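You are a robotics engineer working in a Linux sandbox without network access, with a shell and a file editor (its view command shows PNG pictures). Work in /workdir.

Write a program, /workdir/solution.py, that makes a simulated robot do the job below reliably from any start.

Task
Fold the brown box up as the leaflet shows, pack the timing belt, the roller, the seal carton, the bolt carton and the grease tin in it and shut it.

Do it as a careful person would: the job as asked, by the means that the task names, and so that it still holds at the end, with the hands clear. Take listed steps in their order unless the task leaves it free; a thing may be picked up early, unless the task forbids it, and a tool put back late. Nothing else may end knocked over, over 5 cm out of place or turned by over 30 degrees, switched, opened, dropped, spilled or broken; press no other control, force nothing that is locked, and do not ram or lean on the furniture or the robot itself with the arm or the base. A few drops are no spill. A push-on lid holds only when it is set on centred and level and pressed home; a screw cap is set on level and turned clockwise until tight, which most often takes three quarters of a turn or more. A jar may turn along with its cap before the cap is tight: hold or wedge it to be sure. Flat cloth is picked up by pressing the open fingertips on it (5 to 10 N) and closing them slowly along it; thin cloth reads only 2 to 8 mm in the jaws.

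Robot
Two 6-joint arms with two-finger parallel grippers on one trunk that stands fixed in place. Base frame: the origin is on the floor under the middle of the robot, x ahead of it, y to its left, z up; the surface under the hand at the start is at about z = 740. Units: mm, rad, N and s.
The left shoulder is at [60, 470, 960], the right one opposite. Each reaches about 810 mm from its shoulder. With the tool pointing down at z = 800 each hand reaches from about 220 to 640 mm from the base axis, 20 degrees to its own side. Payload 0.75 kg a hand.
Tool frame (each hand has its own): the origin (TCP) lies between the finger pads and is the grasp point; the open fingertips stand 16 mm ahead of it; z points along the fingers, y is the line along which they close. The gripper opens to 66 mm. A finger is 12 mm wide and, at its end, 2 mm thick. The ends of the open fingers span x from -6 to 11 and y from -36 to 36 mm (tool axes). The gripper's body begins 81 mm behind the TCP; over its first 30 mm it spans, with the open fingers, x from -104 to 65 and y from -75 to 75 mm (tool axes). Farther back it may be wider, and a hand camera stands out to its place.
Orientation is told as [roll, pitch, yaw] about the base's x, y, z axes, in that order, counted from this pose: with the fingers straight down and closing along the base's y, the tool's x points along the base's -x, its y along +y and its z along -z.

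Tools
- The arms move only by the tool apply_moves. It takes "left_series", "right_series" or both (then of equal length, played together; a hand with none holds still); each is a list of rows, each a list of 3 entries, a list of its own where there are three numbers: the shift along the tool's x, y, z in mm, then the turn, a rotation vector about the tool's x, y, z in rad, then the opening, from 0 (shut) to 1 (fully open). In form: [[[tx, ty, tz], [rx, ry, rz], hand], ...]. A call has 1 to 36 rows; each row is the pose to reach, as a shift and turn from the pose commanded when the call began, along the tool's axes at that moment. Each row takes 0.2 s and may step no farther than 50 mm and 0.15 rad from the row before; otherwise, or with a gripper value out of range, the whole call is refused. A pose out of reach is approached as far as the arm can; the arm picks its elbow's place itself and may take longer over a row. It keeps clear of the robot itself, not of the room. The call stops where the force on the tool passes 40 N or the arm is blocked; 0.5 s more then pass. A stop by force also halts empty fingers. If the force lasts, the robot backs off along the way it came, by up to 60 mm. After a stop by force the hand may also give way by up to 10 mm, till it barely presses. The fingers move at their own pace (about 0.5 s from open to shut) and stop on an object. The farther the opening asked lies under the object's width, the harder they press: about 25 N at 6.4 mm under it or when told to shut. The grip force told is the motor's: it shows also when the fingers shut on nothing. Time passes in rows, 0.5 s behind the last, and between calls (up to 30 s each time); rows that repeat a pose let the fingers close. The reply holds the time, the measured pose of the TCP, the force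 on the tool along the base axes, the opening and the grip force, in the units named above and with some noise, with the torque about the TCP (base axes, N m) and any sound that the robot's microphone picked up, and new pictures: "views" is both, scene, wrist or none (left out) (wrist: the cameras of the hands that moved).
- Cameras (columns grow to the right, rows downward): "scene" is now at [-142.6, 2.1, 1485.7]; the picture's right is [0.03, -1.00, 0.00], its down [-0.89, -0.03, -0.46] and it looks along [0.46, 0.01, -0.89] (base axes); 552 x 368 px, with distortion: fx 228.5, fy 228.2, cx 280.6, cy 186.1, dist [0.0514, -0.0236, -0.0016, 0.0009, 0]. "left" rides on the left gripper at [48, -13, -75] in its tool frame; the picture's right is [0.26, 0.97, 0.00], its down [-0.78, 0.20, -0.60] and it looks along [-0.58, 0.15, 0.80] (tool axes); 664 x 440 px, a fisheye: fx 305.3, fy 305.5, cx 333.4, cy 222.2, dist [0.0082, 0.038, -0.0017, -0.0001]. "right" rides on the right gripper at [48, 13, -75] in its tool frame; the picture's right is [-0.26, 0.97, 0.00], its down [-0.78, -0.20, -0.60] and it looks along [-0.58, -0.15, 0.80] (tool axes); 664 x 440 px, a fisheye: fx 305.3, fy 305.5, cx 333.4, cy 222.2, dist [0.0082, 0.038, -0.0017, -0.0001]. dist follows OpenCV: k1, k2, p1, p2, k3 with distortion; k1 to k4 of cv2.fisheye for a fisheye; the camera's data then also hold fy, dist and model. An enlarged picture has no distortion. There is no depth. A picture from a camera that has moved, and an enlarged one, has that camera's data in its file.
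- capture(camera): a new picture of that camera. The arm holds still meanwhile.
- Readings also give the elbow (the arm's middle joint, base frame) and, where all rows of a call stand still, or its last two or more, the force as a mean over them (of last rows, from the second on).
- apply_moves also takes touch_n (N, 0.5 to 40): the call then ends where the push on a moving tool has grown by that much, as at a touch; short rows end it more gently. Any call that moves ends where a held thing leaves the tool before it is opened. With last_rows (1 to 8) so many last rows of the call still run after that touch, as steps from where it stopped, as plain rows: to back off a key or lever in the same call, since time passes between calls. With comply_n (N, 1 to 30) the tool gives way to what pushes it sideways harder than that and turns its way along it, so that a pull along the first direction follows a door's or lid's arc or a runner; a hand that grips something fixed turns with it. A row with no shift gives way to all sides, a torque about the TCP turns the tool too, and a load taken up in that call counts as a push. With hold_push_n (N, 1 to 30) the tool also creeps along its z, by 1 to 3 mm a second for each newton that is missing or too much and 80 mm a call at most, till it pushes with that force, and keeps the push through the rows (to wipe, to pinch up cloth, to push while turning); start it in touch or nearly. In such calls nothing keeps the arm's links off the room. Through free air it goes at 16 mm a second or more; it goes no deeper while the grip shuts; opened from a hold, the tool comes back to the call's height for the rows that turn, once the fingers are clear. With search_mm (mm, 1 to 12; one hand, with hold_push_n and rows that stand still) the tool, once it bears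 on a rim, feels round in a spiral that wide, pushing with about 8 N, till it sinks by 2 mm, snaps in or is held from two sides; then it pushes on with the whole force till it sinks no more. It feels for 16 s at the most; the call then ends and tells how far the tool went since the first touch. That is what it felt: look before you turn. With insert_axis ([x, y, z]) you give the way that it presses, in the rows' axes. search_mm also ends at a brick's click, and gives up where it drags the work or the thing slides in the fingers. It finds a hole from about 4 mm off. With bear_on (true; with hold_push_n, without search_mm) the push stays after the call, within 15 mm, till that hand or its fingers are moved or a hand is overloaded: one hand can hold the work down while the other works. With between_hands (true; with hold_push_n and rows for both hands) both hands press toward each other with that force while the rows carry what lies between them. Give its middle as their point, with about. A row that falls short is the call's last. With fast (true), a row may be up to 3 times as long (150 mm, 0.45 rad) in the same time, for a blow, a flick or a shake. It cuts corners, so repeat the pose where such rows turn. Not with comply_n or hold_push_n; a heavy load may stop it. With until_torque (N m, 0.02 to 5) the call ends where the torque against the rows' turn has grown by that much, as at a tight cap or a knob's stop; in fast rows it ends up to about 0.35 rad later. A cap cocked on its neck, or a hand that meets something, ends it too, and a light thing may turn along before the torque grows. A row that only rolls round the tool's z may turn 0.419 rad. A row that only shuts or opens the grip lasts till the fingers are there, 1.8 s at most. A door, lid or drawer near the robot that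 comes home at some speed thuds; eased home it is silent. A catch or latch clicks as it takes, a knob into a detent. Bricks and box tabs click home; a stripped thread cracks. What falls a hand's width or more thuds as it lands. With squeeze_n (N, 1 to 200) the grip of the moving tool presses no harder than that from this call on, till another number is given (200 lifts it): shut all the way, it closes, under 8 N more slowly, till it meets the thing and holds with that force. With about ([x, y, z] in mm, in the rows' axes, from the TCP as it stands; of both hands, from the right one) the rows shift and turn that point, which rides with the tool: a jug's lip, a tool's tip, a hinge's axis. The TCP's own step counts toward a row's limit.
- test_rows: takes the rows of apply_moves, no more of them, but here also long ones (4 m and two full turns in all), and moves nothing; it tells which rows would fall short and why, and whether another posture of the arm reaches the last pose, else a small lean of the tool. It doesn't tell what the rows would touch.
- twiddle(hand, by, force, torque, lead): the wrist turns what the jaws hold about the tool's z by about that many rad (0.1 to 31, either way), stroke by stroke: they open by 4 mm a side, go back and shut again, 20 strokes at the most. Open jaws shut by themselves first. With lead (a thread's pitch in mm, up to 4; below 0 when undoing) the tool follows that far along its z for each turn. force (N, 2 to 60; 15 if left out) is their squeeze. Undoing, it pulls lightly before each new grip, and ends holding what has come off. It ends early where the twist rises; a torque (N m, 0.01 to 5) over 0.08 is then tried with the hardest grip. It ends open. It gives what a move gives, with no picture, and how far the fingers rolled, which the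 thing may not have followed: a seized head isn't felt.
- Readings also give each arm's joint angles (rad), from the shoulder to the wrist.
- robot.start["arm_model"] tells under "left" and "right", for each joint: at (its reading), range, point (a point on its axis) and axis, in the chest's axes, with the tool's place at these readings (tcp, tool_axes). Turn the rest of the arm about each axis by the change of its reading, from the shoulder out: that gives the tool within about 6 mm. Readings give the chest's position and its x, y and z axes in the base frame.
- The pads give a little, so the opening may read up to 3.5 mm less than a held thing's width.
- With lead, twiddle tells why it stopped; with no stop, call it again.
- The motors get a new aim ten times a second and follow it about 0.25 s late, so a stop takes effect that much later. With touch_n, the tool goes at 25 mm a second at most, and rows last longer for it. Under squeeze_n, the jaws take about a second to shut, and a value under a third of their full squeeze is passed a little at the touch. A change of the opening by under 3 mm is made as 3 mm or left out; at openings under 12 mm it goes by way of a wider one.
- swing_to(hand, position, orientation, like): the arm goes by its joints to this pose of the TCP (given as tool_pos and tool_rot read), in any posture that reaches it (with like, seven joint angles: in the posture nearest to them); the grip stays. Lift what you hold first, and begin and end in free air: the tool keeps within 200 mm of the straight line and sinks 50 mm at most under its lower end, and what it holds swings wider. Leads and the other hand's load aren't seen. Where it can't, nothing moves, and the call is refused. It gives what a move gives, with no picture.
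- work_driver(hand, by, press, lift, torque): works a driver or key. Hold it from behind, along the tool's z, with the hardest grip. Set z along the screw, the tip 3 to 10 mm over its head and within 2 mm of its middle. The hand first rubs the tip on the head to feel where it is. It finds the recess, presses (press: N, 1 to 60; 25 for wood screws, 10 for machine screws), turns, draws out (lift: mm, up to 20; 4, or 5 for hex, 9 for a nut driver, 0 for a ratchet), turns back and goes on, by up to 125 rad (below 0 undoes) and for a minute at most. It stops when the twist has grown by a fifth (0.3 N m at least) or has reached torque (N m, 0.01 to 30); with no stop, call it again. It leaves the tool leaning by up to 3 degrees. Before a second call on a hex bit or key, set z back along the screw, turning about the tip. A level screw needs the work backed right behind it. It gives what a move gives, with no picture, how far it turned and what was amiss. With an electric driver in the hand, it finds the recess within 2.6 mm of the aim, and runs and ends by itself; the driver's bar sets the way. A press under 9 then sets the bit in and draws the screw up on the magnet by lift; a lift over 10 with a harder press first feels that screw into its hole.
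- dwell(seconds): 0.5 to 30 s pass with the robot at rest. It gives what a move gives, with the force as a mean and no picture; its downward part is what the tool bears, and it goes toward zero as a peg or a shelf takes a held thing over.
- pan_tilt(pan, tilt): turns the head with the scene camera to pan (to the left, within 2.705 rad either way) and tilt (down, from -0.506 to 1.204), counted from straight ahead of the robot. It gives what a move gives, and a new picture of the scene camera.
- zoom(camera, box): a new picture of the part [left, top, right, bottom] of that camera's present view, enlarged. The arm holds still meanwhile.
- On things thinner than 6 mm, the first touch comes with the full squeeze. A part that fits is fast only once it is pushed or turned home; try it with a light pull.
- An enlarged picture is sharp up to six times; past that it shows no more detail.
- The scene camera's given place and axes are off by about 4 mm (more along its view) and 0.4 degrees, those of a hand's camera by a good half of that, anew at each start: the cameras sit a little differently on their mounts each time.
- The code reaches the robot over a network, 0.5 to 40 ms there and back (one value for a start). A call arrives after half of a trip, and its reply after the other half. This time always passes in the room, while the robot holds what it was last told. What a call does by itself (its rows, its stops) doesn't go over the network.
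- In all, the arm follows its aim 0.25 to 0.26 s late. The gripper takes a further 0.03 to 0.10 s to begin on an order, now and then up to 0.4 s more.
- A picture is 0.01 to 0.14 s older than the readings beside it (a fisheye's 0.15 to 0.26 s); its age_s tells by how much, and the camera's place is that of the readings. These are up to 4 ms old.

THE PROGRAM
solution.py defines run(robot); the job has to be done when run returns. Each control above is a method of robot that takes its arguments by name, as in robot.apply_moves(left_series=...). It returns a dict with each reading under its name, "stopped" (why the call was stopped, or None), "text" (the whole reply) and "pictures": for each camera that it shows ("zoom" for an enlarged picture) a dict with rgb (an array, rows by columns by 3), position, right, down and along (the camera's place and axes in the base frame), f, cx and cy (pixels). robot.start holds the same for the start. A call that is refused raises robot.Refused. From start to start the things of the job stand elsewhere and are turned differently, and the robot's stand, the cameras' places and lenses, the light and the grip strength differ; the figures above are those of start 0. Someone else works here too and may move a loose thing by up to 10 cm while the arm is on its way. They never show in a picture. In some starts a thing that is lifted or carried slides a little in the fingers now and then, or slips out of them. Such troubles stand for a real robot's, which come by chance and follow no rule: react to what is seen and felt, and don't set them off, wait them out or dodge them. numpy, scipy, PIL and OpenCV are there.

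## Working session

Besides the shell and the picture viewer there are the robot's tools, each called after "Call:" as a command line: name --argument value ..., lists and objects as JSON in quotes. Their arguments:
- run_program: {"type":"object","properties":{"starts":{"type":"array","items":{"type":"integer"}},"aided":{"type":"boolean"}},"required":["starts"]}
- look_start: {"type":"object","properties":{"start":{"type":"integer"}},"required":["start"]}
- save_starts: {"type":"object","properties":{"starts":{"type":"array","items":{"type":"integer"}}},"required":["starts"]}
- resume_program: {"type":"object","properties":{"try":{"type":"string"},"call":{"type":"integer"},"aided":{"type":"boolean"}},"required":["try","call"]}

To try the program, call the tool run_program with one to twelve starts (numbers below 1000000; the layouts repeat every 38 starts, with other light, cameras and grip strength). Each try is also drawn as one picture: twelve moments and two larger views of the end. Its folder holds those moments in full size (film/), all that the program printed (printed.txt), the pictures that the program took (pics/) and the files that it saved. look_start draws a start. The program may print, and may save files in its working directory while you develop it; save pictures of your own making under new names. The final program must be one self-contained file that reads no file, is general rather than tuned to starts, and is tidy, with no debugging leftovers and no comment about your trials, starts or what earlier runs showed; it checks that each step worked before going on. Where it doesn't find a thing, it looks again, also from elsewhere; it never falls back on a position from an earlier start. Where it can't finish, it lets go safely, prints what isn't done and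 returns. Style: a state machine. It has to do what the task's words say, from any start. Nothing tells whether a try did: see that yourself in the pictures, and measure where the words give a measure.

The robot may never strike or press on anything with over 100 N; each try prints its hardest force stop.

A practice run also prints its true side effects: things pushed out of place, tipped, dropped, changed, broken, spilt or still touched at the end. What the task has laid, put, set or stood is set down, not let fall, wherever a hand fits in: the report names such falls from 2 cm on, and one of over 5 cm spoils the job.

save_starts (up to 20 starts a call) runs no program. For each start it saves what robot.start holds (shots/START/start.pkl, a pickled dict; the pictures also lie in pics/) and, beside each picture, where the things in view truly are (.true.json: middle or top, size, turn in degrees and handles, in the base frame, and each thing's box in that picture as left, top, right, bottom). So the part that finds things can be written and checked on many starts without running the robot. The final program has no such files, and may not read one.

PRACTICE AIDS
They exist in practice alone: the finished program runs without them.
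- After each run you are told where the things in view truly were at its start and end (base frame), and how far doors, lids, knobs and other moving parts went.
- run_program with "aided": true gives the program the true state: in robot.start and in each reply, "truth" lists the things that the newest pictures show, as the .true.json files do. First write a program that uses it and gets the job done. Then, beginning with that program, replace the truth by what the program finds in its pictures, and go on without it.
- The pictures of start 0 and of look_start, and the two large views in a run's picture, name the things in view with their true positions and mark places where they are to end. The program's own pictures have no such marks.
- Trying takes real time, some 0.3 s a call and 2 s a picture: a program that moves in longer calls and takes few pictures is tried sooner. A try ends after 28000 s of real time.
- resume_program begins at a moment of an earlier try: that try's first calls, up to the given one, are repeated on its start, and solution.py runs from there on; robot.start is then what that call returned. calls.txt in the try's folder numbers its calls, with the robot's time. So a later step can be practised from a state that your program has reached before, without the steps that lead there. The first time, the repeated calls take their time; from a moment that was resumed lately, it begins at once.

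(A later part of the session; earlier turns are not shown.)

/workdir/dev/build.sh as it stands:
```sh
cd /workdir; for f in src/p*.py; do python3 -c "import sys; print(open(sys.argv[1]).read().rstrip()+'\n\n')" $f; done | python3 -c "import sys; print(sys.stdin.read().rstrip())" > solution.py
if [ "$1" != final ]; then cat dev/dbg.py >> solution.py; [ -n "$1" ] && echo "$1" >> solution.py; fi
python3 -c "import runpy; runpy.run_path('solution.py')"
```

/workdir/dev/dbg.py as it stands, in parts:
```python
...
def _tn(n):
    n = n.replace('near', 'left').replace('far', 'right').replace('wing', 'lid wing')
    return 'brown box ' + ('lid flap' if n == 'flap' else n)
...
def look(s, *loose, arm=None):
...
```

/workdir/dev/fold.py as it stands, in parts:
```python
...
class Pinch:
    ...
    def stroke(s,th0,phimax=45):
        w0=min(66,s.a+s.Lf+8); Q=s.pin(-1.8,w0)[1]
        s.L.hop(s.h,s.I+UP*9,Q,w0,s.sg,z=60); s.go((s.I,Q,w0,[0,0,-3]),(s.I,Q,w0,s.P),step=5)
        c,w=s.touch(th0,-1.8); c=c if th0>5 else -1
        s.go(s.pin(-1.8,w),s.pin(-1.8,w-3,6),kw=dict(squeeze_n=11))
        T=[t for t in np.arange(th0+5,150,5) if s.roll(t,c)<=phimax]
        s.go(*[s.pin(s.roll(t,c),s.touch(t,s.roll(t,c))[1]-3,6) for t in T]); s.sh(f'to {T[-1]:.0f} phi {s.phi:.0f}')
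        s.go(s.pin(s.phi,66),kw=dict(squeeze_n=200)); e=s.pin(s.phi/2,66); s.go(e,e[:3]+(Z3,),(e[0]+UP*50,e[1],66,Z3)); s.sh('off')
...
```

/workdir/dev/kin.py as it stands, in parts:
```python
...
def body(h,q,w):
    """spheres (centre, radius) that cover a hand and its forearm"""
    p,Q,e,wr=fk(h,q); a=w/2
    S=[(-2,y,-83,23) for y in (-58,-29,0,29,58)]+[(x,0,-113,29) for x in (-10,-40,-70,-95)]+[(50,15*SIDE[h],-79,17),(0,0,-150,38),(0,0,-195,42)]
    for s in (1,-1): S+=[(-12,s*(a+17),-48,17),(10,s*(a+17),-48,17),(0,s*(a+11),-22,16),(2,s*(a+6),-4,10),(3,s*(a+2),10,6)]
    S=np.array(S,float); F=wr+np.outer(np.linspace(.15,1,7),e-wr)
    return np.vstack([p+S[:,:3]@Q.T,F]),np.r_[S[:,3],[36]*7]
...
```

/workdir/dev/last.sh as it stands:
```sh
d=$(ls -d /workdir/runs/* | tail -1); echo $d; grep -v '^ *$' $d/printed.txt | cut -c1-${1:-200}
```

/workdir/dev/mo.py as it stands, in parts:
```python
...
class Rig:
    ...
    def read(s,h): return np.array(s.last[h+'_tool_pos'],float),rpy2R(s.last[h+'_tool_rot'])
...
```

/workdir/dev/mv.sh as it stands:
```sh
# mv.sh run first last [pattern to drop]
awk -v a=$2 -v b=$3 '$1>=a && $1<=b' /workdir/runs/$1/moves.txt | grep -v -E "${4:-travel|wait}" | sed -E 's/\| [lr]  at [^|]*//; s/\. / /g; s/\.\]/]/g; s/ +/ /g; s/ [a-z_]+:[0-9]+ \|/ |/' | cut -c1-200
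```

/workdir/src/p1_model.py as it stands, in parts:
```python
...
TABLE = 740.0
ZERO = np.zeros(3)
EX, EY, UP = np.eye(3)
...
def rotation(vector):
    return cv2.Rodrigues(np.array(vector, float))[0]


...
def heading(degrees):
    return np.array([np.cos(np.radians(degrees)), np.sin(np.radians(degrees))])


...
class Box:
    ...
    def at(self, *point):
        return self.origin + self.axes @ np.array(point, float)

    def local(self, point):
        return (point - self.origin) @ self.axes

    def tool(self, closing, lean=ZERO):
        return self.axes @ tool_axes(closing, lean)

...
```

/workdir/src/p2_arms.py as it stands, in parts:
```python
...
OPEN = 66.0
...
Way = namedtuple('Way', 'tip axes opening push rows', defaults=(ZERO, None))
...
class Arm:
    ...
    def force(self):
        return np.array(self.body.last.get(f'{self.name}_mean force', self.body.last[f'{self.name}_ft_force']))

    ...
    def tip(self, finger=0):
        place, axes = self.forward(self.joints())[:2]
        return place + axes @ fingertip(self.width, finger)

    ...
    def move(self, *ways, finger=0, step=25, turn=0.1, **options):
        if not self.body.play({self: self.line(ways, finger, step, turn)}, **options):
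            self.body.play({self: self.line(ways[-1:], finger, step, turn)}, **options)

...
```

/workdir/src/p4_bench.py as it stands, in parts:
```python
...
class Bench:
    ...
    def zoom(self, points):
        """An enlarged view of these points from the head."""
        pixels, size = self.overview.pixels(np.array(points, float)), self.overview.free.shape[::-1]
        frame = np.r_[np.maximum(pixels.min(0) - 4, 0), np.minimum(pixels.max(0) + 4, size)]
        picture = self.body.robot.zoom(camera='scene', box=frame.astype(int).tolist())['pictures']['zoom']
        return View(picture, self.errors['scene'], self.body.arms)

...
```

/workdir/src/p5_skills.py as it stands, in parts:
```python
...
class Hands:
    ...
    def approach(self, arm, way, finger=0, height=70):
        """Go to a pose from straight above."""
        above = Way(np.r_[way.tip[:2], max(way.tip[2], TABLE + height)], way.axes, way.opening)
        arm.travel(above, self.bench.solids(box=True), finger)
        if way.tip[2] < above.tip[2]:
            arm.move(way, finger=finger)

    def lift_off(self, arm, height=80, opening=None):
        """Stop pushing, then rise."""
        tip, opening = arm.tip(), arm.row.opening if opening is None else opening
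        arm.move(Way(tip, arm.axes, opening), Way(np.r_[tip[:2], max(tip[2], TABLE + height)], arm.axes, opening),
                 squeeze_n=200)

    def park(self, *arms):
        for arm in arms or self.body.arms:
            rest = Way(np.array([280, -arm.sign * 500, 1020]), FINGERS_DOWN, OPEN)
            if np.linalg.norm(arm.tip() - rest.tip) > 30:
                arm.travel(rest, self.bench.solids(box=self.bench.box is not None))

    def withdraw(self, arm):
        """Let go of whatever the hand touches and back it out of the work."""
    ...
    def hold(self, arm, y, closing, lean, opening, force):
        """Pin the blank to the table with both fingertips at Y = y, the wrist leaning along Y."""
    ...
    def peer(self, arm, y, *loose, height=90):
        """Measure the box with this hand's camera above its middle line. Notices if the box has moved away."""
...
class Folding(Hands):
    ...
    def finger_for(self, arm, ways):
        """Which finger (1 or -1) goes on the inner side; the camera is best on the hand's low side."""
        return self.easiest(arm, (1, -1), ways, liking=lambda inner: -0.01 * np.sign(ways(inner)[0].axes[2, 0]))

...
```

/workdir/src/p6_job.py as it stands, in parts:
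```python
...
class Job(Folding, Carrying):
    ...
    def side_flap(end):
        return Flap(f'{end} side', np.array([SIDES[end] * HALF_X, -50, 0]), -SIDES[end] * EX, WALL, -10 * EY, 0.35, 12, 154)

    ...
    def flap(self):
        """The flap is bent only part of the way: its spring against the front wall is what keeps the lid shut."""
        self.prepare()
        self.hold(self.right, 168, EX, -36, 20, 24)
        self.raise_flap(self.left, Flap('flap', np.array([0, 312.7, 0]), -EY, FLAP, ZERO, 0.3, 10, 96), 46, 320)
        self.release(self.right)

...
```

```bash
cd /workdir && sh dev/mv.sh 090_start0 143 168; echo; sh dev/mv.sh 090_start0 370 406;  echo; sh dev/mv.sh 090_start5 159 187
```

```text
145 approach:1103 pinch:1218 | r* at [ 510 -120 13] err [-0.5 -3.3 -5.5] push [0 0 0] F [-0 -0 1] w 66.0/66 g 0 # 
146 pinch:1220 raise_flap:1294 | r* at [ 510 -120 4] err [-0.3 -3.3 0.5] push [ 0 0 -10] F [-11 -8 22] w 64.1/66 g 0 # 
147 pinch:1220 raise_flap:1294 | r* at [ 510 -120 5] err [-0.9 -3.8 -0.3] push [ 0 0 -10] F [ 0 1 12] w 66.0/66 g 0 # 
148 pinch:1225 raise_flap:1294 | r* at [ 507 -120 3] err [-0 -3.9 -0.2] push [ 0 0 -10] F [-1 -0 11] w 60.9/59 g 5 # 
149 pinch:1227 raise_flap:1294 | r* at [ 505 -120 3] err [ 1.7 -3.9 -0.1] push [ 0 0 -22] F [ 4 1 18] w 60.6/49 g 10 # 
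150 pinch:1235 raise_flap:1294 | r* at [ 495 -119 22] err [-3.6 -2.1 -2.1] push [ 0 0 -22] F [-8 -5 30] w 44.4/45 g 0 # 
151 pinch:1236 raise_flap:1294 | r* at [ 501 -119 27] err [-2.2 -2.1 -0.6] push [ 0 0 -22] F [-6 -4 21] w 63.5/66 g 0 # 
152 pinch:1238 raise_flap:1294 | r* at [ 508 -120 67] err [ 1.3 -3.4 -6.6] push [0 0 0] F [-0 0 -2] w 65.5/66 g 0 # 
157 approach:1103 pinch:1218 | r* at [ 511 -120 13] err [-0.4 -4.8 -3.2] push [0 0 0] F [0 1 1] w 65.5/66 g 0 # 
158 pinch:1220 raise_flap:1294 | r* at [ 511 -120 4] err [-0.5 -5 0.3] push [ 0 0 -10] F [-7 -5 23] w 63.2/66 g 0 # 
159 pinch:1220 raise_flap:1294 | r* at [ 511 -120 5] err [-0.8 -5 -0.5] push [ 0 0 -10] F [-0 -0 13] w 66.0/66 g 1 # 
160 pinch:1225 raise_flap:1294 | r* at [ 508 -120 3] err [ 0.3 -4.6 -0.3] push [ 0 0 -10] F [ 2 0 12] w 60.3/59 g 2 # 
161 pinch:1227 raise_flap:1294 | r* at [ 506 -120 3] err [ 2.1 -4.7 -0.2] push [ 0 0 -22] F [ 3 1 20] w 60.0/49 g 9 # 
162 pinch:1235 raise_flap:1294 | r* at [ 496 -120 22] err [-3 -3 -1.8] push [ 0 0 -22] F [-8 -5 29] w 44.7/45 g 0 # 
163 pinch:1236 raise_flap:1294 | r* at [ 501 -120 27] err [-1.6 -3.2 -0.5] push [ 0 0 -22] F [-8 -6 21] w 64.1/66 g 0 # 
164 pinch:1238 raise_flap:1294 | r* at [ 509 -120 67] err [-0.2 -2.9 -5.9] push [0 0 0] F [-0 0 -2] w 66.0/66 g 0 # 

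372 approach:1103 pinch:1218 | r* at [ 513 -118 13] err [-3.6 4.5 -0 ] push [0 0 0] F [0 0 2] w 66.0/66 g 0 # nbe=6
373 pinch:1220 raise_flap:1294 | r* at [ 513 -118 4] err [-4.3 4.3 0.6] push [ 0 0 -10] F [-5 -4 16] w 64.4/66 g 0 # nbe=6
374 pinch:1220 raise_flap:1294 | r* at [ 513 -118 5] err [-5 4 -0.4] push [ 0 0 -10] F [2 1 9] w 66.0/66 g 0 # nbe=6
375 pinch:1225 raise_flap:1294 | r* at [ 509 -118 3] err [0.3 2.7 0.3] push [ 0 0 -10] F [7 4 6] w 59.7/59 g 1 # fs=2 nbe=6
376 pinch:1227 raise_flap:1294 | r* at [ 507 -118 3] err [2 2.5 0.5] push [ 0 0 -22] F [10 7 13] w 59.2/49 g 9 # fs=2 nbe=6
377 pinch:1235 raise_flap:1294 | r* at [ 498 -118 22] err [-4.3 2.9 -2.6] push [ 0 0 -22] F [ 2 2 19] w 41.8/45 g 0 # fs=4 nbe=6
378 pinch:1236 raise_flap:1294 | r* at [ 503 -118 27] err [-2.4 2.7 -0.3] push [ 0 0 -22] F [ 3 2 11] w 63.5/66 g 0 # fs=4 nbe=6
379 pinch:1238 raise_flap:1294 | r* at [ 510 -118 67] err [-1.7 2 -3 ] push [0 0 0] F [ 1 0 -2] w 65.8/66 g 0 # fs=4 nbe=6
384 approach:1103 pinch:1218 | r* at [ 512 -118 13] err [-2.8 7 1.7] push [0 0 0] F [ 0 -0 2] w 65.8/66 g 0 # fs=4 nbe=6
385 pinch:1220 raise_flap:1294 | r* at [ 512 -118 4] err [-4.5 5.2 0.9] push [ 0 0 -10] F [-8 -5 15] w 64.4/66 g 0 # l=-2 fs=4 nbe=6
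386 pinch:1220 raise_flap:1294 | r* at [ 513 -118 5] err [-5.3 5 -0.3] push [ 0 0 -10] F [2 2 7] w 65.8/66 g 0 # l=-2 fs=4 nbe=6
387 pinch:1225 raise_flap:1294 | r* at [ 509 -118 3] err [0.6 4.1 0.2] push [ 0 0 -10] F [8 5 4] w 59.7/59 g 1 # l=-2 fs=2 nbe=6
388 pinch:1227 raise_flap:1294 | r* at [ 507 -118 3] err [2 3.8 0.5] push [ 0 0 -22] F [11 7 11] w 59.2/49 g 9 # l=-2 fs=3 nbe=6
389 pinch:1235 raise_flap:1294 | r* at [ 498 -118 22] err [-2.7 2 -2.1] push [ 0 0 -22] F [ 3 3 18] w 42.9/45 g 0 # fs=10 nbe=6
390 pinch:1236 raise_flap:1294 | r* at [ 503 -118 27] err [-1.1 1 -0.1] push [ 0 0 -22] F [ 6 3 10] w 63.5/66 g 0 # l=-2 fs=10 nbe=6
391 pinch:1238 raise_flap:1294 | r* at [ 510 -118 67] err [-2.2 2.5 -0.6] push [0 0 0] F [ 0 0 -2] w 66.0/66 g 0 # l=-2 fs=10 nbe=6
396 approach:1103 pinch:1218 | r* at [ 511 -120 13] err [-3 3.2 1.2] push [0 0 0] F [0 0 1] w 66.0/66 g 0 # l=-2 fs=10 nbe=6
397 pinch:1220 raise_flap:1294 | r* at [ 511 -120 4] err [-4.5 1.7 0.7] push [ 0 0 -10] F [-7 -4 16] w 64.7/66 g 0 # l=-2 fs=10 nbe=6
398 pinch:1220 raise_flap:1294 | r* at [ 511 -120 5] err [-4.7 1.9 -0.6] push [ 0 0 -10] F [-0 0 8] w 66.0/66 g 0 # l=-2 fs=10 nbe=6
399 pinch:1225 raise_flap:1294 | r* at [ 507 -120 3] err [1.1 2.1 0.4] push [ 0 0 -10] F [5 3 5] w 58.6/58 g 1 # l=-2 fs=10 nbe=6
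400 pinch:1227 raise_flap:1294 | r* at [ 505 -120 3] err [3.2 1.8 0.5] push [ 0 0 -22] F [10 8 12] w 57.7/48 g 9 # l=-2 fs=10 nbe=6
401 pinch:1235 raise_flap:1294 | r* at [ 495 -120 21] err [ 4.9 -3.9 0.5] push [ 0 0 -22] F [12 5 15] w 44.4/42 g 9 # bw=2 l=-2 fs=53 nbe=6
402 pinch:1236 raise_flap:1294 | r* at [ 502 -120 27] err [ 2.9 -4.8 0.1] push [ 0 0 -22] F [ 5 1 11] w 63.5/66 g 0 # bw=2 l=-2 fs=23 nbe=6
403 pinch:1238 raise_flap:1294 | r* at [ 509 -120 66] err [-2.2 3.9 -2.4] push [0 0 0] F [ 1 1 -3] w 66.0/66 g 0 # bw=2 l=-2 fs=23 nbe=6

161 approach:1103 pinch:1218 | r* at [ 488 -113 13] err [0.9 1.2 2.3] push [0 0 0] F [1 1 1] w 65.9/66 g 0 # 
162 pinch:1220 raise_flap:1294 | r* at [ 488 -113 4] err [-0.6 0 1.6] push [ 0 0 -10] F [-9 -7 17] w 65.4/66 g 0 # 
163 pinch:1220 raise_flap:1294 | r* at [ 488 -113 5] err [-1.4 0 0.5] push [ 0 0 -10] F [3 2 9] w 65.9/66 g 0 # 
164 pinch:1225 raise_flap:1294 | r* at [ 484 -113 3] err [-0.7 0 0.5] push [ 0 0 -10] F [3 3 8] w 59.7/59 g 1 # 
165 pinch:1227 raise_flap:1294 | r* at [ 482 -113 3] err [ 0.9 -0.1 0.6] push [ 0 0 -22] F [ 8 4 14] w 58.7/49 g 9 # 
168 halted:593 halted:593 | r* at [ 475 -115 21] err [ 0.7 -0.1 0.5] push [0 0 0] F [-0 -0 0] w 46.0/45 g 0 # fs=23
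168 halted:593 pinch:1235 | l* at [362 -7 7] err [-1 -1.1 0.7] push [ 0 0 -22] F [0 0 2] w 65.9/66 g 0 # fs=23
169 halted:594 pinch:1235 | l* at [362 -7 7] err [-1.1 -0.9 -0.1] push [ 0 0 -22] F [ 1 -1 18] w 65.9/66 g 0 # fs=23
169 pinch:1235 raise_flap:1294 | r* at [ 473 -113 22] err [ 3.1 -1.6 -0.1] push [ 0 0 -22] F [ 2 1 -2] w 46.0/45 g 1 # fs=23
170 pinch:1235 raise_flap:1294 | r* at [ 473 -113 22] err [ 1.4 -2.8 -1 ] push [ 0 0 -22] F [ 6 4 11] w 43.9/45 g 0 # fs=23
171 pinch:1236 raise_flap:1294 | r* at [ 478 -113 27] err [ 1.9 -3.6 0.5] push [ 0 0 -22] F [ 4 2 10] w 63.6/66 g 0 # fs=23
172 pinch:1238 raise_flap:1294 | r* at [ 485 -113 67] err [-0.3 -2.7 0.5] push [0 0 0] F [-0 -0 -2] w 65.5/66 g 0 # fs=23
177 approach:1103 pinch:1218 | r* at [ 486 -116 13] err [-0.1 1 -0.5] push [0 0 0] F [ 1 -0 1] w 65.5/66 g 0 # fs=23
178 pinch:1220 raise_flap:1294 | r* at [ 486 -116 4] err [-0.8 -0 1.4] push [ 0 0 -10] F [-4 -3 17] w 64.8/66 g 0 # fs=23
179 pinch:1220 raise_flap:1294 | r* at [ 486 -116 5] err [-1.5 -0.2 0.5] push [ 0 0 -10] F [3 1 8] w 65.5/66 g 0 # fs=23
180 pinch:1225 raise_flap:1294 | r* at [ 480 -116 3] err [0.1 0.1 0.8] push [ 0 0 -10] F [3 2 3] w 54.1/54 g 0 # fs=23
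181 pinch:1227 raise_flap:1294 | r* at [ 478 -116 3] err [1 0.2 0.8] push [ 0 0 -22] F [ 7 5 14] w 52.8/44 g 9 # fs=23
182 pinch:1235 raise_flap:1294 | r* at [ 469 -116 19] err [ 3.3 -0.2 1.8] push [ 0 0 -22] F [ 8 6 16] w 41.0/37 g 9 # fs=76
183 pinch:1236 raise_flap:1294 | r* at [ 477 -116 27] err [ 1 -2.3 1.1] push [ 0 0 -22] F [ 4 1 10] w 64.2/66 g 0 # fs=37
184 pinch:1238 raise_flap:1294 | r* at [ 484 -116 66] err [-1 -2 0.3] push [0 0 0] F [-0 0 -2] w 65.9/66 g 0 # fs=37
```

```bash
cd /workdir && cat > dev/x1.py <<'EOF'
def true_angle(job, name):
    r = job.body.robot; c = job.bench.box.at(0, 0, 0)
    r.zoom(camera='scene', box=[130, 90, 400, 290]); t = r.now.get(_tn(name))
    return t['now'] if t else np.nan
def trial(job, arm, flap, dlevel, squeeze, pressN, inset=10, level=None, bends=(6, 13)):
    box = job.bench.box
    anchor, press = box.at(*(flap.hinge + inset * flap.inward)) + 4 * UP, -10 * UP
    def edge(bend):
        c, s = heading(bend); return np.array([inset + flap.length * c + 1.5 * s, flap.length * s - 1.5 * c - 1.5])
    def way(inner, tilt, width, under=0):
        axes = rotation(np.cross(UP, box.axes @ flap.inward) * np.radians(tilt)) @ box.tool(inner * flap.inward, flap.lean)
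        return Way(anchor - inner * axes[:, 1] * under / 2, axes, width - under, press)
    def middle(way, inner): return way._replace(tip=way.tip - inner * way.axes[:, 1] * way.opening / 2)
    inner = job.finger_for(arm, lambda side: [middle(way(side, tilt, 55), side) for tilt in (-2, 20, 45)])
    wide, heights = min(OPEN, inset + flap.length + 8), []
    job.approach(arm, Way(anchor + 12 * UP, way(inner, -6, wide).axes, wide), inner, height=40)
    for finger, probe in (-inner, way(inner, -6, wide)._replace(tip=anchor + 3.5 * UP)), (inner, way(inner, 1, wide)):
        arm.move(probe, probe._replace(rows=2), finger=inner, step=5); heights.append(arm.tip(finger)[2])
    lv = np.degrees((heights[0] - heights[1]) / wide); level = lv + dlevel
    width = edge(0)[0]
    arm.move(way(inner, level, wide), way(inner, level, width + 1), finger=inner)
    press = -pressN * UP
    arm.move(way(inner, level, width), way(inner, level, width - 3, 6), finger=inner, squeeze_n=squeeze)
    def st(): return f'in {box.local(arm.tip(inner))[[0,2]]} out {box.local(arm.tip(-inner))[[0,2]]} F {arm.force[[0,2]].round()} g {arm.squeeze:.0f}'
    out = [f'd={dlevel} sq={squeeze} P={pressN} lv={lv:.1f} h={np.array(heights)-TABLE} ' + st()]
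    for bend in bends:
        o, u = edge(bend); tilt = np.degrees(np.arctan2(u, o) + np.arcsin(1 / np.hypot(o, u)))
        arm.move(way(inner, tilt, edge(bend) @ heading(tilt) - 3, 6)._replace(rows=2), finger=inner)
        out.append(f'-> {true_angle(job, flap.name):.1f} w {arm.width:.1f} z {box.local(arm.tip(-inner))[2]:.1f}')
    print(*out)
    arm.move(way(inner, tilt, OPEN), finger=inner, squeeze_n=200)
    back = way(inner, 0, OPEN); arm.move(back._replace(push=ZERO, tip=anchor + 20 * UP), finger=inner)
    flat = way(inner, 0, 50); arm.move(flat._replace(tip=anchor + 20 * UP, push=ZERO), flat._replace(push=-12 * UP, rows=3), back._replace(push=ZERO, tip=anchor + 25 * UP), finger=inner)
def EXP(job):
    job.park(); job.bench.look(); job.hold(job.left, 55, EX, 40, OPEN, 26); flap = job.side_flap('far')
    job.peer(job.right, -80, flap.name)
    for d, sq, P in ((0, 11, 22), (-1, 11, 22), (-2, 11, 22), (1, 11, 22), (0, 6, 22), (-1, 6, 22), (-2, 6, 22), (0, 6, 12), (-1, 6, 12), (-1, 18, 22)):
        try: trial(job, job.right, flap, d, sq, P)
        except Trouble as e: print(d, sq, P, e); job.withdraw(job.right)
EOF
sh dev/build.sh "exec(open('/workdir/dev/x1.py').read())"; grep -E "^(231|232|233) " runs/090_start0/calls.txt; grep -E "^(194|195|196) " runs/090_start12/calls.txt
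```

```text
231 394.7 s apply_moves
232 395.4 s apply_moves
233 395.4 s zoom
194 358.7 s apply_moves
195 359.5 s apply_moves
196 359.5 s zoom
```

Call:
resume_program --try "090_start0" --call 232 --aided true

```text
start 0: the program ran to its end; ended at 561 s after 139 calls; force stops 1, the hardest at 40 N; side effects: kit box is still touched; picture: runs/091_start0/film.png
truly, at the start (base frame, mm): brown box middle [386.0, -140.0, 741.0], turned -10.0 degrees; timing belt middle [377.0, -413.0, 753.0], turned -6.0 degrees; brown box inside top [387.0, -138.0, 743.0], turned -10.0 degrees; roller middle [679.0, -340.0, 753.0], turned 98.0 degrees; seal carton middle [429.0, 380.0, 751.0], turned -71.0 degrees; bolt carton middle [488.0, 258.0, 752.0], turned 88.0 degrees; grease tin middle [315.0, 238.0, 752.0], turned 60.0 degrees; brown box front wall middle [366.0, -254.0, 741.0], turned to -0.0 degrees (shut 90.0, open 0.0); brown box wall top middle [362.0, -281.0, 741.0], turned to -0.0 degrees (shut 90.0, open 0.0); brown box inner wall middle [357.0, -308.0, 741.0], turned to 0.0 degrees (shut 90.0, open 0.0); brown box left lid wing middle [312.0, 106.0, 741.0], turned to 0.0 degrees (shut 90.0, open 0.0); brown box left front ear middle [242.0, -234.0, 741.0], turned to -0.0 degrees (shut 90.0, open 0.0); brown box left side middle [263.0, -118.0, 741.0], turned to 0.0 degrees (shut 90.0, open 0.0); brown box right front ear middle [490.0, -278.0, 741.0], turned to -0.0 degrees (shut 90.0, open 0.0); brown box right side middle [510.0, -162.0, 741.0], turned to 0.0 degrees (shut 90.0, open 0.0); brown box lid middle [426.0, 83.0, 741.0], turned to 0.0 degrees (shut 90.0, open 0.0)
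truly, at the end (base frame, mm): brown box middle [390.0, -65.0, 741.0], turned -4.0 degrees; timing belt middle [404.0, -461.0, 753.0], turned 0.0 degrees; brown box inside top [390.0, -64.0, 743.0], turned -4.0 degrees; roller middle [679.0, -340.0, 753.0], turned 98.0 degrees; seal carton middle [429.0, 380.0, 751.0], turned -71.0 degrees; bolt carton middle [338.0, 390.0, 752.0], turned 90.0 degrees; grease tin middle [401.0, 469.0, 752.0], turned 56.0 degrees; brown box back wall middle [399.0, 50.0, 741.0], turned to 0.0 degrees (shut 90.0, open 0.0); brown box right side middle [515.0, -75.0, 742.0], turned to 0.0 degrees (shut 90.0, open 0.0); brown box right front ear middle [506.0, -192.0, 742.0], turned to 0.8 degrees (shut 90.0, open 0.0); brown box left back ear middle [274.0, 59.0, 742.0], turned to 0.3 degrees (shut 90.0, open 0.0); brown box right back ear middle [524.0, 40.0, 742.0], turned to 1.0 degrees (shut 90.0, open 0.0); brown box left side middle [265.0, -56.0, 742.0], turned to 0.3 degrees (shut 90.0, open 0.0); brown box front wall middle [381.0, -181.0, 742.0], turned to 0.0 degrees (shut 90.0, open 0.0); brown box wall top middle [379.0, -208.0, 742.0], turned to -0.0 degrees (shut 90.0, open 0.0); brown box lid middle [407.0, 160.0, 741.0], turned to -0.0 degrees (shut 90.0, open 0.0)
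truly, parts that move: brown box front wall turns from 90 (shut) to 0 (open) degrees: -0 at the start, -0 to 0.3 on the way, 0 at the end; brown box wall top turns from 90 (shut) to 0 (open) degrees: -0 at the start, -0 to -0 on the way, -0 at the end; brown box inner wall turns from 90 (shut) to 0 (open) degrees: 0 at the start, 0 to 0 on the way, -0 at the end; brown box left lid wing turns from 90 (shut) to 0 (open) degrees: 0 at the start, 0 to 0.6 on the way, 0.5 at the end; brown box left front ear turns from 90 (shut) to 0 (open) degrees: -0 at the start, -0 to -0 on the way, -0 at the end; brown box left side turns from 90 (shut) to 0 (open) degrees: 0 at the start, 0 to 0.4 on the way, 0.3 at the end; brown box right front ear turns from 90 (shut) to 0 (open) degrees: -0 at the start, -0 to 0.8 on the way, 0.8 at the end; brown box right side turns from 90 (shut) to 0 (open) degrees: 0 at the start, 0 to 14.6 on the way, 0 at the end
```

```bash
cd /workdir && sh dev/last.sh 200
```

```text
/workdir/runs/091_start0
restored /workdir/runs/090_start0/st_395.4_281.pkl 395.4
  look0[233] s q=0.99 at [390.4 -63.9  -2.7] err [ 1.   0.5 -0. ]
  look1[240] r q=0.99 at [390.7 -64.8  -2.7] err [ 0.9  0.6 -0.1] fs=-0/0
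d=0 sq=11 P=22 lv=-2.5 h=[1. 4.] in [92.1  3.8] out [151.3   1.5] F [ 5. 18.] g 9 -> 7.4 w 58.9 z 7.4 -> 14.5 w 58.6 z 13.4
d=-1 sq=11 P=22 lv=-2.6 h=[0.8 3.8] in [95.4  3.9] out [152.2   1.3] F [ 6. 18.] g 10 -> 8.0 w 56.5 z 7.8 -> 14.6 w 56.3 z 13.0
d=-2 sq=11 P=22 lv=-2.4 h=[1.1 3.9] in [99.8  3.9] out [152.8   1.2] F [ 5. 17.] g 9 -> 7.3 w 52.2 z 7.3 -> 13.7 w 51.9 z 12.5
d=1 sq=11 P=22 lv=-2.4 h=[0.9 3.7] in [92.5  3.9] out [153.4   2.9] F [ 5. 18.] g 10 -> 6.1 w 60.6 z 7.6 -> 0.8 w 49.0 z 10.7
   NOTE[292] stopped in row 9 (right hand): the force on the tool passed its limit at 40 N trial:33 EXP:38
1 11 22 a move was stopped: stopped in row 9 (right hand): the force on the tool passed its limit at 40 N (the readings are from after the stop); the commanded pose is now the measured one
d=0 sq=6 P=22 lv=-2.6 h=[1.1 4.1] in [93.   4.2] out [152.2   2. ] F [ 8. 13.] g 7 -> 6.5 w 58.9 z 7.3 -> 0.0 w 55.7 z 12.5
d=-1 sq=6 P=22 lv=-2.5 h=[1.1 4. ] in [93.5  4.1] out [151.8   1.4] F [ 6. 12.] g 6 -> 7.3 w 58.0 z 7.6 -> 0.1 w 48.4 z 11.4
d=-2 sq=6 P=22 lv=-2.4 h=[1.4 4.1] in [99.   4.3] out [152.5   1.5] F [ 9. 11.] g 4 -> 6.9 w 52.5 z 7.0 -> 12.8 w 52.5 z 12.4
d=0 sq=6 P=12 lv=-2.4 h=[1.2 4.1] in [92.6  4.1] out [150.9   2.1] F [5. 5.] g 5 -> 6.4 w 58.3 z 7.4 -> 0.1 w 48.4 z 11.5
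d=-1 sq=6 P=12 lv=-2.6 h=[1.2 4.2] in [97.5  4.2] out [148.7   1.3] F [8. 7.] g 5 -> 7.0 w 50.8 z 7.0 -> 0.3 w 48.7 z 11.6
d=-1 sq=18 P=22 lv=-2.6 h=[1.2 4.2] in [97.8  4. ] out [149.6   1.3] F [ 6. 12.] g 7 -> 7.2 w 51.6 z 6.9 -> 13.2 w 51.6 z 12.1
final 
```

```bash
cd /workdir && python3 - <<'EOF'
s=open('dev/x1.py').read()
s=s.replace("def trial(job, arm, flap, dlevel, squeeze, pressN, inset=10, level=None, bends=(6, 13)):","def trial(job, arm, flap, dlevel, squeeze, pressN, F, rows, inset=10):")
s=s.replace("    press = -pressN * UP\n","    press = -pressN * UP\n    arm.move(way(inner, level, width), finger=inner, squeeze_n=squeeze)\n    press = -pressN * UP + F * (box.axes @ flap.inward)\n")
s=s.replace("f'd={dlevel} sq={squeeze} P={pressN} lv={lv:.1f} h={np.array(heights)-TABLE} '","f'd={dlevel} sq={squeeze} P={pressN} F={F} r={rows} lv={lv:.1f} '")
a=s.index("    for bend in bends:"); b=s.index("    print(*out)")
s=s[:a]+"""    stroke = []
    for bend in np.arange(5, 26, 5):
        o, u = edge(bend); tilt = np.degrees(np.arctan2(u, o) + np.arcsin(1 / np.hypot(o, u)))
        stroke.append(way(inner, tilt, edge(bend) @ heading(tilt) - 3, 6)._replace(rows=rows))
    arm.move(*stroke, finger=inner)
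    out.append(f'-> {true_angle(job, flap.name):.1f} ' + st())
"""+s[b:]
s=s.replace("arm.move(way(inner, tilt, OPEN), finger=inner, squeeze_n=200)","press = -10 * UP; arm.move(way(inner, tilt, OPEN), finger=inner, squeeze_n=200)")
s=s.replace("flat._replace(push=-12 * UP, rows=3)","flat._replace(push=-8 * UP, rows=6)")
a=s.index("    for d, sq, P in"); 
s=s[:a]+"""    for cfg in CFG:
        job.peer(job.right, -80, flap.name)
        try: trial(job, job.right, flap, *cfg)
        except Trouble as e: print(cfg, str(e)[:60]); job.withdraw(job.right); job.lift_off(job.left); job.hold(job.left, 55, EX, 40, OPEN, 26)
CFG = ((0, 11, 22, 0, 1), (0, 11, 22, 0, 3), (-1, 11, 22, 0, 1), (0, 11, 22, 10, 1), (-1, 11, 22, 10, 1), (-1, 11, 18, 10, 3), (0, 16, 22, 8, 1), (-1, 16, 22, 8, 1), (-1, 8, 18, 12, 1), (-2, 11, 18, 10, 1))
"""
open('dev/x1.py','w').write(s)
EOF
sh dev/build.sh "exec(open('/workdir/dev/x1.py').read())"
```

```text
(no output)
```

Call:
resume_program --try "090_start0" --call 232 --aided true

```text
start 0: the program ran to its end; ended at 619 s after 158 calls; force stops 0; side effects: kit box is still touched; picture: runs/092_start0/film.png
truly, at the start (base frame, mm): brown box middle [386.0, -140.0, 741.0], turned -10.0 degrees; timing belt middle [377.0, -413.0, 753.0], turned -6.0 degrees; brown box inside top [387.0, -138.0, 743.0], turned -10.0 degrees; roller middle [679.0, -340.0, 753.0], turned 98.0 degrees; seal carton middle [429.0, 380.0, 751.0], turned -71.0 degrees; bolt carton middle [488.0, 258.0, 752.0], turned 88.0 degrees; grease tin middle [315.0, 238.0, 752.0], turned 60.0 degrees; brown box front wall middle [366.0, -254.0, 741.0], turned to -0.0 degrees (shut 90.0, open 0.0); brown box wall top middle [362.0, -281.0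, 741.0], turned to -0.0 degrees (shut 90.0, open 0.0); brown box inner wall middle [357.0, -308.0, 741.0], turned to 0.0 degrees (shut 90.0, open 0.0); brown box left lid wing middle [312.0, 106.0, 741.0], turned to 0.0 degrees (shut 90.0, open 0.0); brown box left front ear middle [242.0, -234.0, 741.0], turned to -0.0 degrees (shut 90.0, open 0.0); brown box left side middle [263.0, -118.0, 741.0], turned to 0.0 degrees (shut 90.0, open 0.0); brown box right front ear middle [490.0, -278.0, 741.0], turned to -0.0 degrees (shut 90.0, open 0.0); brown box right side middle [510.0, -162.0, 741.0], turned to 0.0 degrees (shut 90.0, open 0.0); brown box lid middle [426.0, 83.0, 741.0], turned to 0.0 degrees (shut 90.0, open 0.0)
truly, at the end (base frame, mm): brown box middle [391.0, -68.0, 741.0], turned -3.0 degrees; timing belt middle [404.0, -461.0, 753.0], turned 0.0 degrees; brown box inside top [391.0, -66.0, 743.0], turned -3.0 degrees; roller middle [679.0, -340.0, 753.0], turned 98.0 degrees; seal carton middle [429.0, 380.0, 751.0], turned -71.0 degrees; bolt carton middle [338.0, 390.0, 752.0], turned 90.0 degrees; grease tin middle [401.0, 469.0, 752.0], turned 56.0 degrees; brown box back wall middle [396.0, 48.0, 742.0], turned to 0.2 degrees (shut 90.0, open 0.0); brown box right side middle [517.0, -73.0, 745.0], turned to 8.4 degrees (shut 90.0, open 0.0); brown box right front ear middle [511.0, -191.0, 745.0], turned to 0.2 degrees (shut 90.0, open 0.0); brown box left back ear middle [271.0, 53.0, 742.0], turned to 0.4 degrees (shut 90.0, open 0.0); brown box right back ear middle [521.0, 42.0, 745.0], turned to 0.4 degrees (shut 90.0, open 0.0); brown box front wall middle [386.0, -184.0, 742.0], turned to 0.2 degrees (shut 90.0, open 0.0); brown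 box left side middle [266.0, -62.0, 742.0], turned to 0.4 degrees (shut 90.0, open 0.0); brown box wall top middle [385.0, -211.0, 742.0], turned to -0.0 degrees (shut 90.0, open 0.0); brown box lid middle [401.0, 158.0, 742.0], turned to -0.2 degrees (shut 90.0, open 0.0)
truly, parts that move: brown box front wall turns from 90 (shut) to 0 (open) degrees: -0 at the start, -0 to 0.2 on the way, 0.2 at the end; brown box wall top turns from 90 (shut) to 0 (open) degrees: -0 at the start, -0 to -0 on the way, -0 at the end; brown box inner wall turns from 90 (shut) to 0 (open) degrees: 0 at the start, 0 to 0 on the way, -0 at the end; brown box left lid wing turns from 90 (shut) to 0 (open) degrees: 0 at the start, 0 to 0.5 on the way, 0.5 at the end; brown box left front ear turns from 90 (shut) to 0 (open) degrees: -0 at the start, -0 to -0 on the way, -0 at the end; brown box left side turns from 90 (shut) to 0 (open) degrees: 0 at the start, 0 to 0.4 on the way, 0.4 at the end; brown box right front ear turns from 90 (shut) to 0 (open) degrees: -0 at the start, -0 to 0.3 on the way, 0.2 at the end; brown box right side turns from 90 (shut) to 0 (open) degrees: 0 at the start, 0 to 35.2 on the way, 8.4 at the end
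```

```bash
cd /workdir && sh dev/last.sh 200 | sed -E 's/ q=.* at / /; s/err \[[^]]*\]//'
```

```text
/workdir/runs/092_start0
restored /workdir/runs/090_start0/st_395.4_281.pkl 395.4
  look0[233] s [390.4 -63.9  -2.7] 
  look1[240] r [391.1 -65.4  -2.7]  fs=0/0
  look2[243] r [391.2 -65.5  -2.7]  fs=0/0
d=0 sq=11 P=22 F=0 r=1 lv=-2.6 in [92.6  3.9] out [151.4   1.4] F [ 4. 20.] g 9 -> 0.1 in [92.1  4. ] out [138.8  19.7] F [-4. 24.] g 0
  look3[258] r [391.6 -66.   -2.6]  fs=0/0
d=0 sq=11 P=22 F=0 r=3 lv=-2.4 in [92.7  3.7] out [151.3   1.8] F [ 4. 19.] g 9 -> 0.1 in [92.4  4.1] out [137.2  19.2] F [ 0. 20.] g 0
  look4[273] r [392.2 -66.2  -2.5]  fs=-0/0
d=-1 sq=11 P=22 F=0 r=1 lv=-2.9 in [98.4  3.7] out [151.2   0.9] F [ 8. 17.] g 8 -> 24.8 in [97.9  4.2] out [146.6  21.2] F [ 9. 14.] g 7
  look5[288] r [392.2 -66.7  -2.5]  fs=5/5
d=0 sq=11 P=22 F=10 r=1 lv=-2.4 in [92.2  4.1] out [151.    2.2] F [ 7. 19.] g 10 -> 32.0 in [92.   4.4] out [145.7  22.9] F [12. 24.] g 10
  look6[303] r [392.6 -66.8  -2.5]  fs=7/8
d=-1 sq=11 P=22 F=10 r=1 lv=-2.3 in [93.9  3.9] out [150.6   1.2] F [ 8. 20.] g 9 -> 34.6 in [93.2  4.2] out [144.9  22.3] F [12. 22.] g 9
  look7[318] r [392.6 -66.9  -2.5]  fs=8/8
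d=-1 sq=11 P=18 F=10 r=3 lv=-2.3 in [94.7  4.1] out [150.4   1.6] F [13. 16.] g 9 -> 35.2 in [94.4  4.4] out [145.   22.1] F [12. 17.] g 9
  look8[333] r [392.7 -67.   -2.5]  fs=8/8
d=0 sq=16 P=22 F=8 r=1 lv=-2.4 in [91.8  4. ] out [150.6   2.1] F [10. 23.] g 14 -> 34.3 in [94.1  4.4] out [145.3  22.1] F [10. 21.] g 10
  look9[348] r [392.7 -67.1  -2.5]  fs=8/8
d=-1 sq=16 P=22 F=8 r=1 lv=-2.5 in [96.   4.3] out [150.4   1.7] F [11. 21.] g 13 -> 34.3 in [96.3  4.4] out [145.3  21.6] F [12. 20.] g 10
  look10[363] r [392.6 -67.2  -2.5]  fs=8/8
d=-1 sq=8 P=18 F=12 r=1 lv=-2.5 in [96.5  4.2] out [150.7   1.6] F [11. 18.] g 6 -> 34.5 in [95.7  4.7] out [145.3  22. ] F [14. 17.] g 6
  look11[378] r [392.7 -67.2  -2.5]  fs=8/8
d=-2 sq=11 P=18 F=10 r=1 lv=-2.7 in [100.    4.5] out [151.2   1.5] F [10. 15.] g 5 -> 33.3 in [98.7  4.5] out [145.1  20.9] F [16. 13.] g 5
final fs=8
```

```bash
cd /workdir && python3 - <<'EOF'
s=open('dev/x1.py').read()
s=s.replace("np.arange(5, 26, 5)","(4, 8, 12, 14)")
a=s.index("CFG = ")
s=s[:a]+"CFG = ((0, 11, 22, 0, 1), (-1, 11, 22, 0, 1), (-2, 11, 22, 0, 1), (0, 11, 22, 10, 1), (-1, 11, 22, 10, 1), (-2, 11, 22, 10, 1), (0, 17, 22, 0, 1), (0, 17, 22, 10, 1), (-1, 17, 22, 10, 1), (1, 17, 22, 10, 1), (-1, 11, 14, 10, 1), (-1, 6, 14, 14, 1))\n"
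open('dev/x1.py','w').write(s)
EOF
sh dev/build.sh "exec(open('/workdir/dev/x1.py').read())"
```

```text
(no output)
```

Call:
resume_program --try "090_start12" --call 195 --aided true

```text
start 12: the program ran to its end; ended at 618 s after 188 calls; force stops 0; side effects: kit box is still touched; picture: runs/093_start12/film.png
truly, at the start (base frame, mm): brown box middle [454.0, 13.0, 741.0], turned -14.0 degrees; timing belt middle [588.0, -365.0, 753.0], turned 180.0 degrees; brown box inside top [454.0, 14.0, 743.0], turned -14.0 degrees; roller middle [377.0, -352.0, 753.0], turned -171.0 degrees; seal carton middle [323.0, 458.0, 751.0], turned 128.0 degrees; bolt carton middle [749.0, 354.0, 752.0], turned -71.0 degrees; grease tin middle [671.0, 402.0, 752.0], turned 168.0 degrees; brown box left lid wing middle [396.0, 263.0, 741.0], turned to 0.0 degrees (shut 90.0, open 0.0); brown box lid middle [508.0, 232.0, 741.0], turned to 0.0 degrees (shut 90.0, open 0.0); brown box left back ear middle [359.0, 154.0, 741.0], turned to 0.0 degrees (shut 90.0, open 0.0); brown box left front ear middle [304.0, -71.0, 741.0], turned to -0.0 degrees (shut 90.0, open 0.0); brown box wall top middle [420.0, -126.0, 741.0], turned to -0.0 degrees (shut 90.0, open 0.0); brown box inner wall middle [413.0, -153.0, 741.0], turned to 0.0 degrees (shut 90.0, open 0.0); brown box front wall middle [426.0, -100.0, 741.0], turned to -0.0 degrees (shut 90.0, open 0.0); brown box lid flap middle [533.0, 335.0, 741.0], turned to 0.0 degrees (shut 90.0, open 0.0); brown box back wall middle [481.0, 125.0, 741.0], turned to -0.0 degrees (shut 90.0, open 0.0)
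truly, at the end (base frame, mm): brown box middle [389.0, -67.0, 741.0], turned -1.0 degrees; timing belt middle [588.0, -365.0, 753.0], turned 180.0 degrees; brown box inside top [389.0, -65.0, 743.0], turned -1.0 degrees; roller middle [315.0, -402.0, 753.0], turned -170.0 degrees; seal carton middle [323.0, 458.0, 751.0], turned 128.0 degrees; bolt carton middle [749.0, 354.0, 752.0], turned -71.0 degrees; grease tin middle [671.0, 402.0, 752.0], turned 168.0 degrees; brown box back wall middle [390.0, 49.0, 741.0], turned to 0.1 degrees (shut 90.0, open 0.0); brown box right side middle [514.0, -68.0, 742.0], turned to 0.8 degrees (shut 90.0, open 0.0); brown box right front ear middle [513.0, -186.0, 742.0], turned to 0.5 degrees (shut 90.0, open 0.0); brown box left back ear middle [264.0, 50.0, 742.0], turned to 0.3 degrees (shut 90.0, open 0.0); brown box right back ear middle [515.0, 47.0, 742.0], turned to 0.5 degrees (shut 90.0, open 0.0); brown box left side middle [263.0, -65.0, 742.0], turned to 0.3 degrees (shut 90.0, open 0.0); brown box front wall middle [387.0, -183.0, 742.0], turned to 0.1 degrees (shut 90.0, open 0.0); brown box wall top middle [387.0, -210.0, 742.0], turned to -0.0 degrees (shut 90.0, open 0.0); brown box lid middle [391.0, 159.0, 742.0], turned to -0.1 degrees (shut 90.0, open 0.0)
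truly, parts that move: brown box left lid wing turns from 90 (shut) to 0 (open) degrees: 0 at the start, 0 to 0.3 on the way, 0.3 at the end; brown box lid turns from 90 (shut) to 0 (open) degrees: 0 at the start, -0.2 to 0 on the way, -0.1 at the end; brown box left back ear turns from 90 (shut) to 0 (open) degrees: 0 at the start, 0 to 0.3 on the way, 0.3 at the end; brown box left front ear turns from 90 (shut) to 0 (open) degrees: -0 at the start, -0 to -0 on the way, 0 at the end; brown box wall top turns from 90 (shut) to 0 (open) degrees: -0 at the start, -0 to -0 on the way, -0 at the end; brown box inner wall turns from 90 (shut) to 0 (open) degrees: 0 at the start, 0 to 0 on the way, -0 at the end; brown box front wall turns from 90 (shut) to 0 (open) degrees: -0 at the start, -0 to 0.2 on the way, 0.1 at the end; brown box lid flap turns from 90 (shut) to 0 (open) degrees: 0 at the start, 0 to 0.4 on the way, 0.4 at the end
```

```bash
cd /workdir && sh dev/last.sh 200 | sed -E 's/ q=.* at / /; s/err \[[^]]*\]//' | grep -v "fs=-\?0/0"
```

```text
/workdir/runs/093_start12
restored /workdir/runs/090_start12/st_359.5_277.pkl 359.5
  look0[196] s [391.2 -61.8  -0.8] 
d=0 sq=11 P=22 F=0 r=1 lv=-2.1 in [90.   4.3] out [149.8   2.2] F [ 7. 15.] g 10 -> 0.1 in [90.   4.6] out [138.5  12.2] F [-1. 18.] g 0
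d=-1 sq=11 P=22 F=0 r=1 lv=-1.9 in [93.6  4.3] out [149.9   1.8] F [ 8. 14.] g 10 -> 14.4 in [93.3  4.6] out [148.1  13.8] F [ 6. 15.] g 10
d=-2 sq=11 P=22 F=0 r=1 lv=-2.2 in [100.1   4.5] out [150.7   1.8] F [10. 13.] g 4 -> 0.4 in [99.5  4.7] out [145.9  12.7] F [ 8. 12.] g 0
d=0 sq=11 P=22 F=10 r=1 lv=-2.1 in [91.4  4.5] out [149.9   2.6] F [11. 16.] g 10 -> 14.8 in [91.3  4.8] out [148.1  14.6] F [12. 16.] g 10
d=-1 sq=11 P=22 F=10 r=1 lv=-1.9 in [93.6  4.6] out [149.9   2.1] F [16. 14.] g 10 -> 15.1 in [93.   4.8] out [147.8  14.2] F [14. 15.] g 9
d=-2 sq=11 P=22 F=10 r=1 lv=-2.1 in [98.1  4.8] out [150.    1.9] F [15. 15.] g 6 -> 14.1 in [96.9  4.8] out [147.3  13.5] F [17. 13.] g 5
d=0 sq=17 P=22 F=0 r=1 lv=-1.9 in [94.6  4.5] out [149.5   2.8] F [ 7. 14.] g 12 -> 14.1 in [94.3  4.6] out [147.8  13.8] F [ 8. 14.] g 11
d=0 sq=17 P=22 F=10 r=1 lv=-2.0 in [90.6  4.8] out [149.8   2.9] F [13. 16.] g 16 -> 14.8 in [90.1  4.6] out [147.8  14.1] F [14. 16.] g 14
d=-1 sq=17 P=22 F=10 r=1 lv=-2.2 in [95.1  4.5] out [149.6   2. ] F [11. 14.] g 10 -> 14.8 in [94.5  4.7] out [147.8  13.8] F [16. 14.] g 9
d=1 sq=17 P=22 F=10 r=1 lv=-2.1 in [92.8  4.6] out [149.7   3.7] F [10. 15.] g 15 -> 13.7 in [92.   4.8] out [147.7  14.1] F [13. 14.] g 14
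d=-1 sq=11 P=14 F=10 r=1 lv=-2.1 in [94.5  4.7] out [149.6   2.1] F [12.  8.] g 9 -> 14.9 in [93.7  4.9] out [147.5  14. ] F [14.  9.] g 9
  look13[371] r [392.8 -64.9  -0.6]  fs=0/1
d=-1 sq=6 P=14 F=14 r=1 lv=-2.3 in [91.1  5. ] out [150.   2.] F [16. 10.] g 5 -> 15.0 in [90.4  4.8] out [147.8  14.5] F [16. 12.] g 4
final 
```

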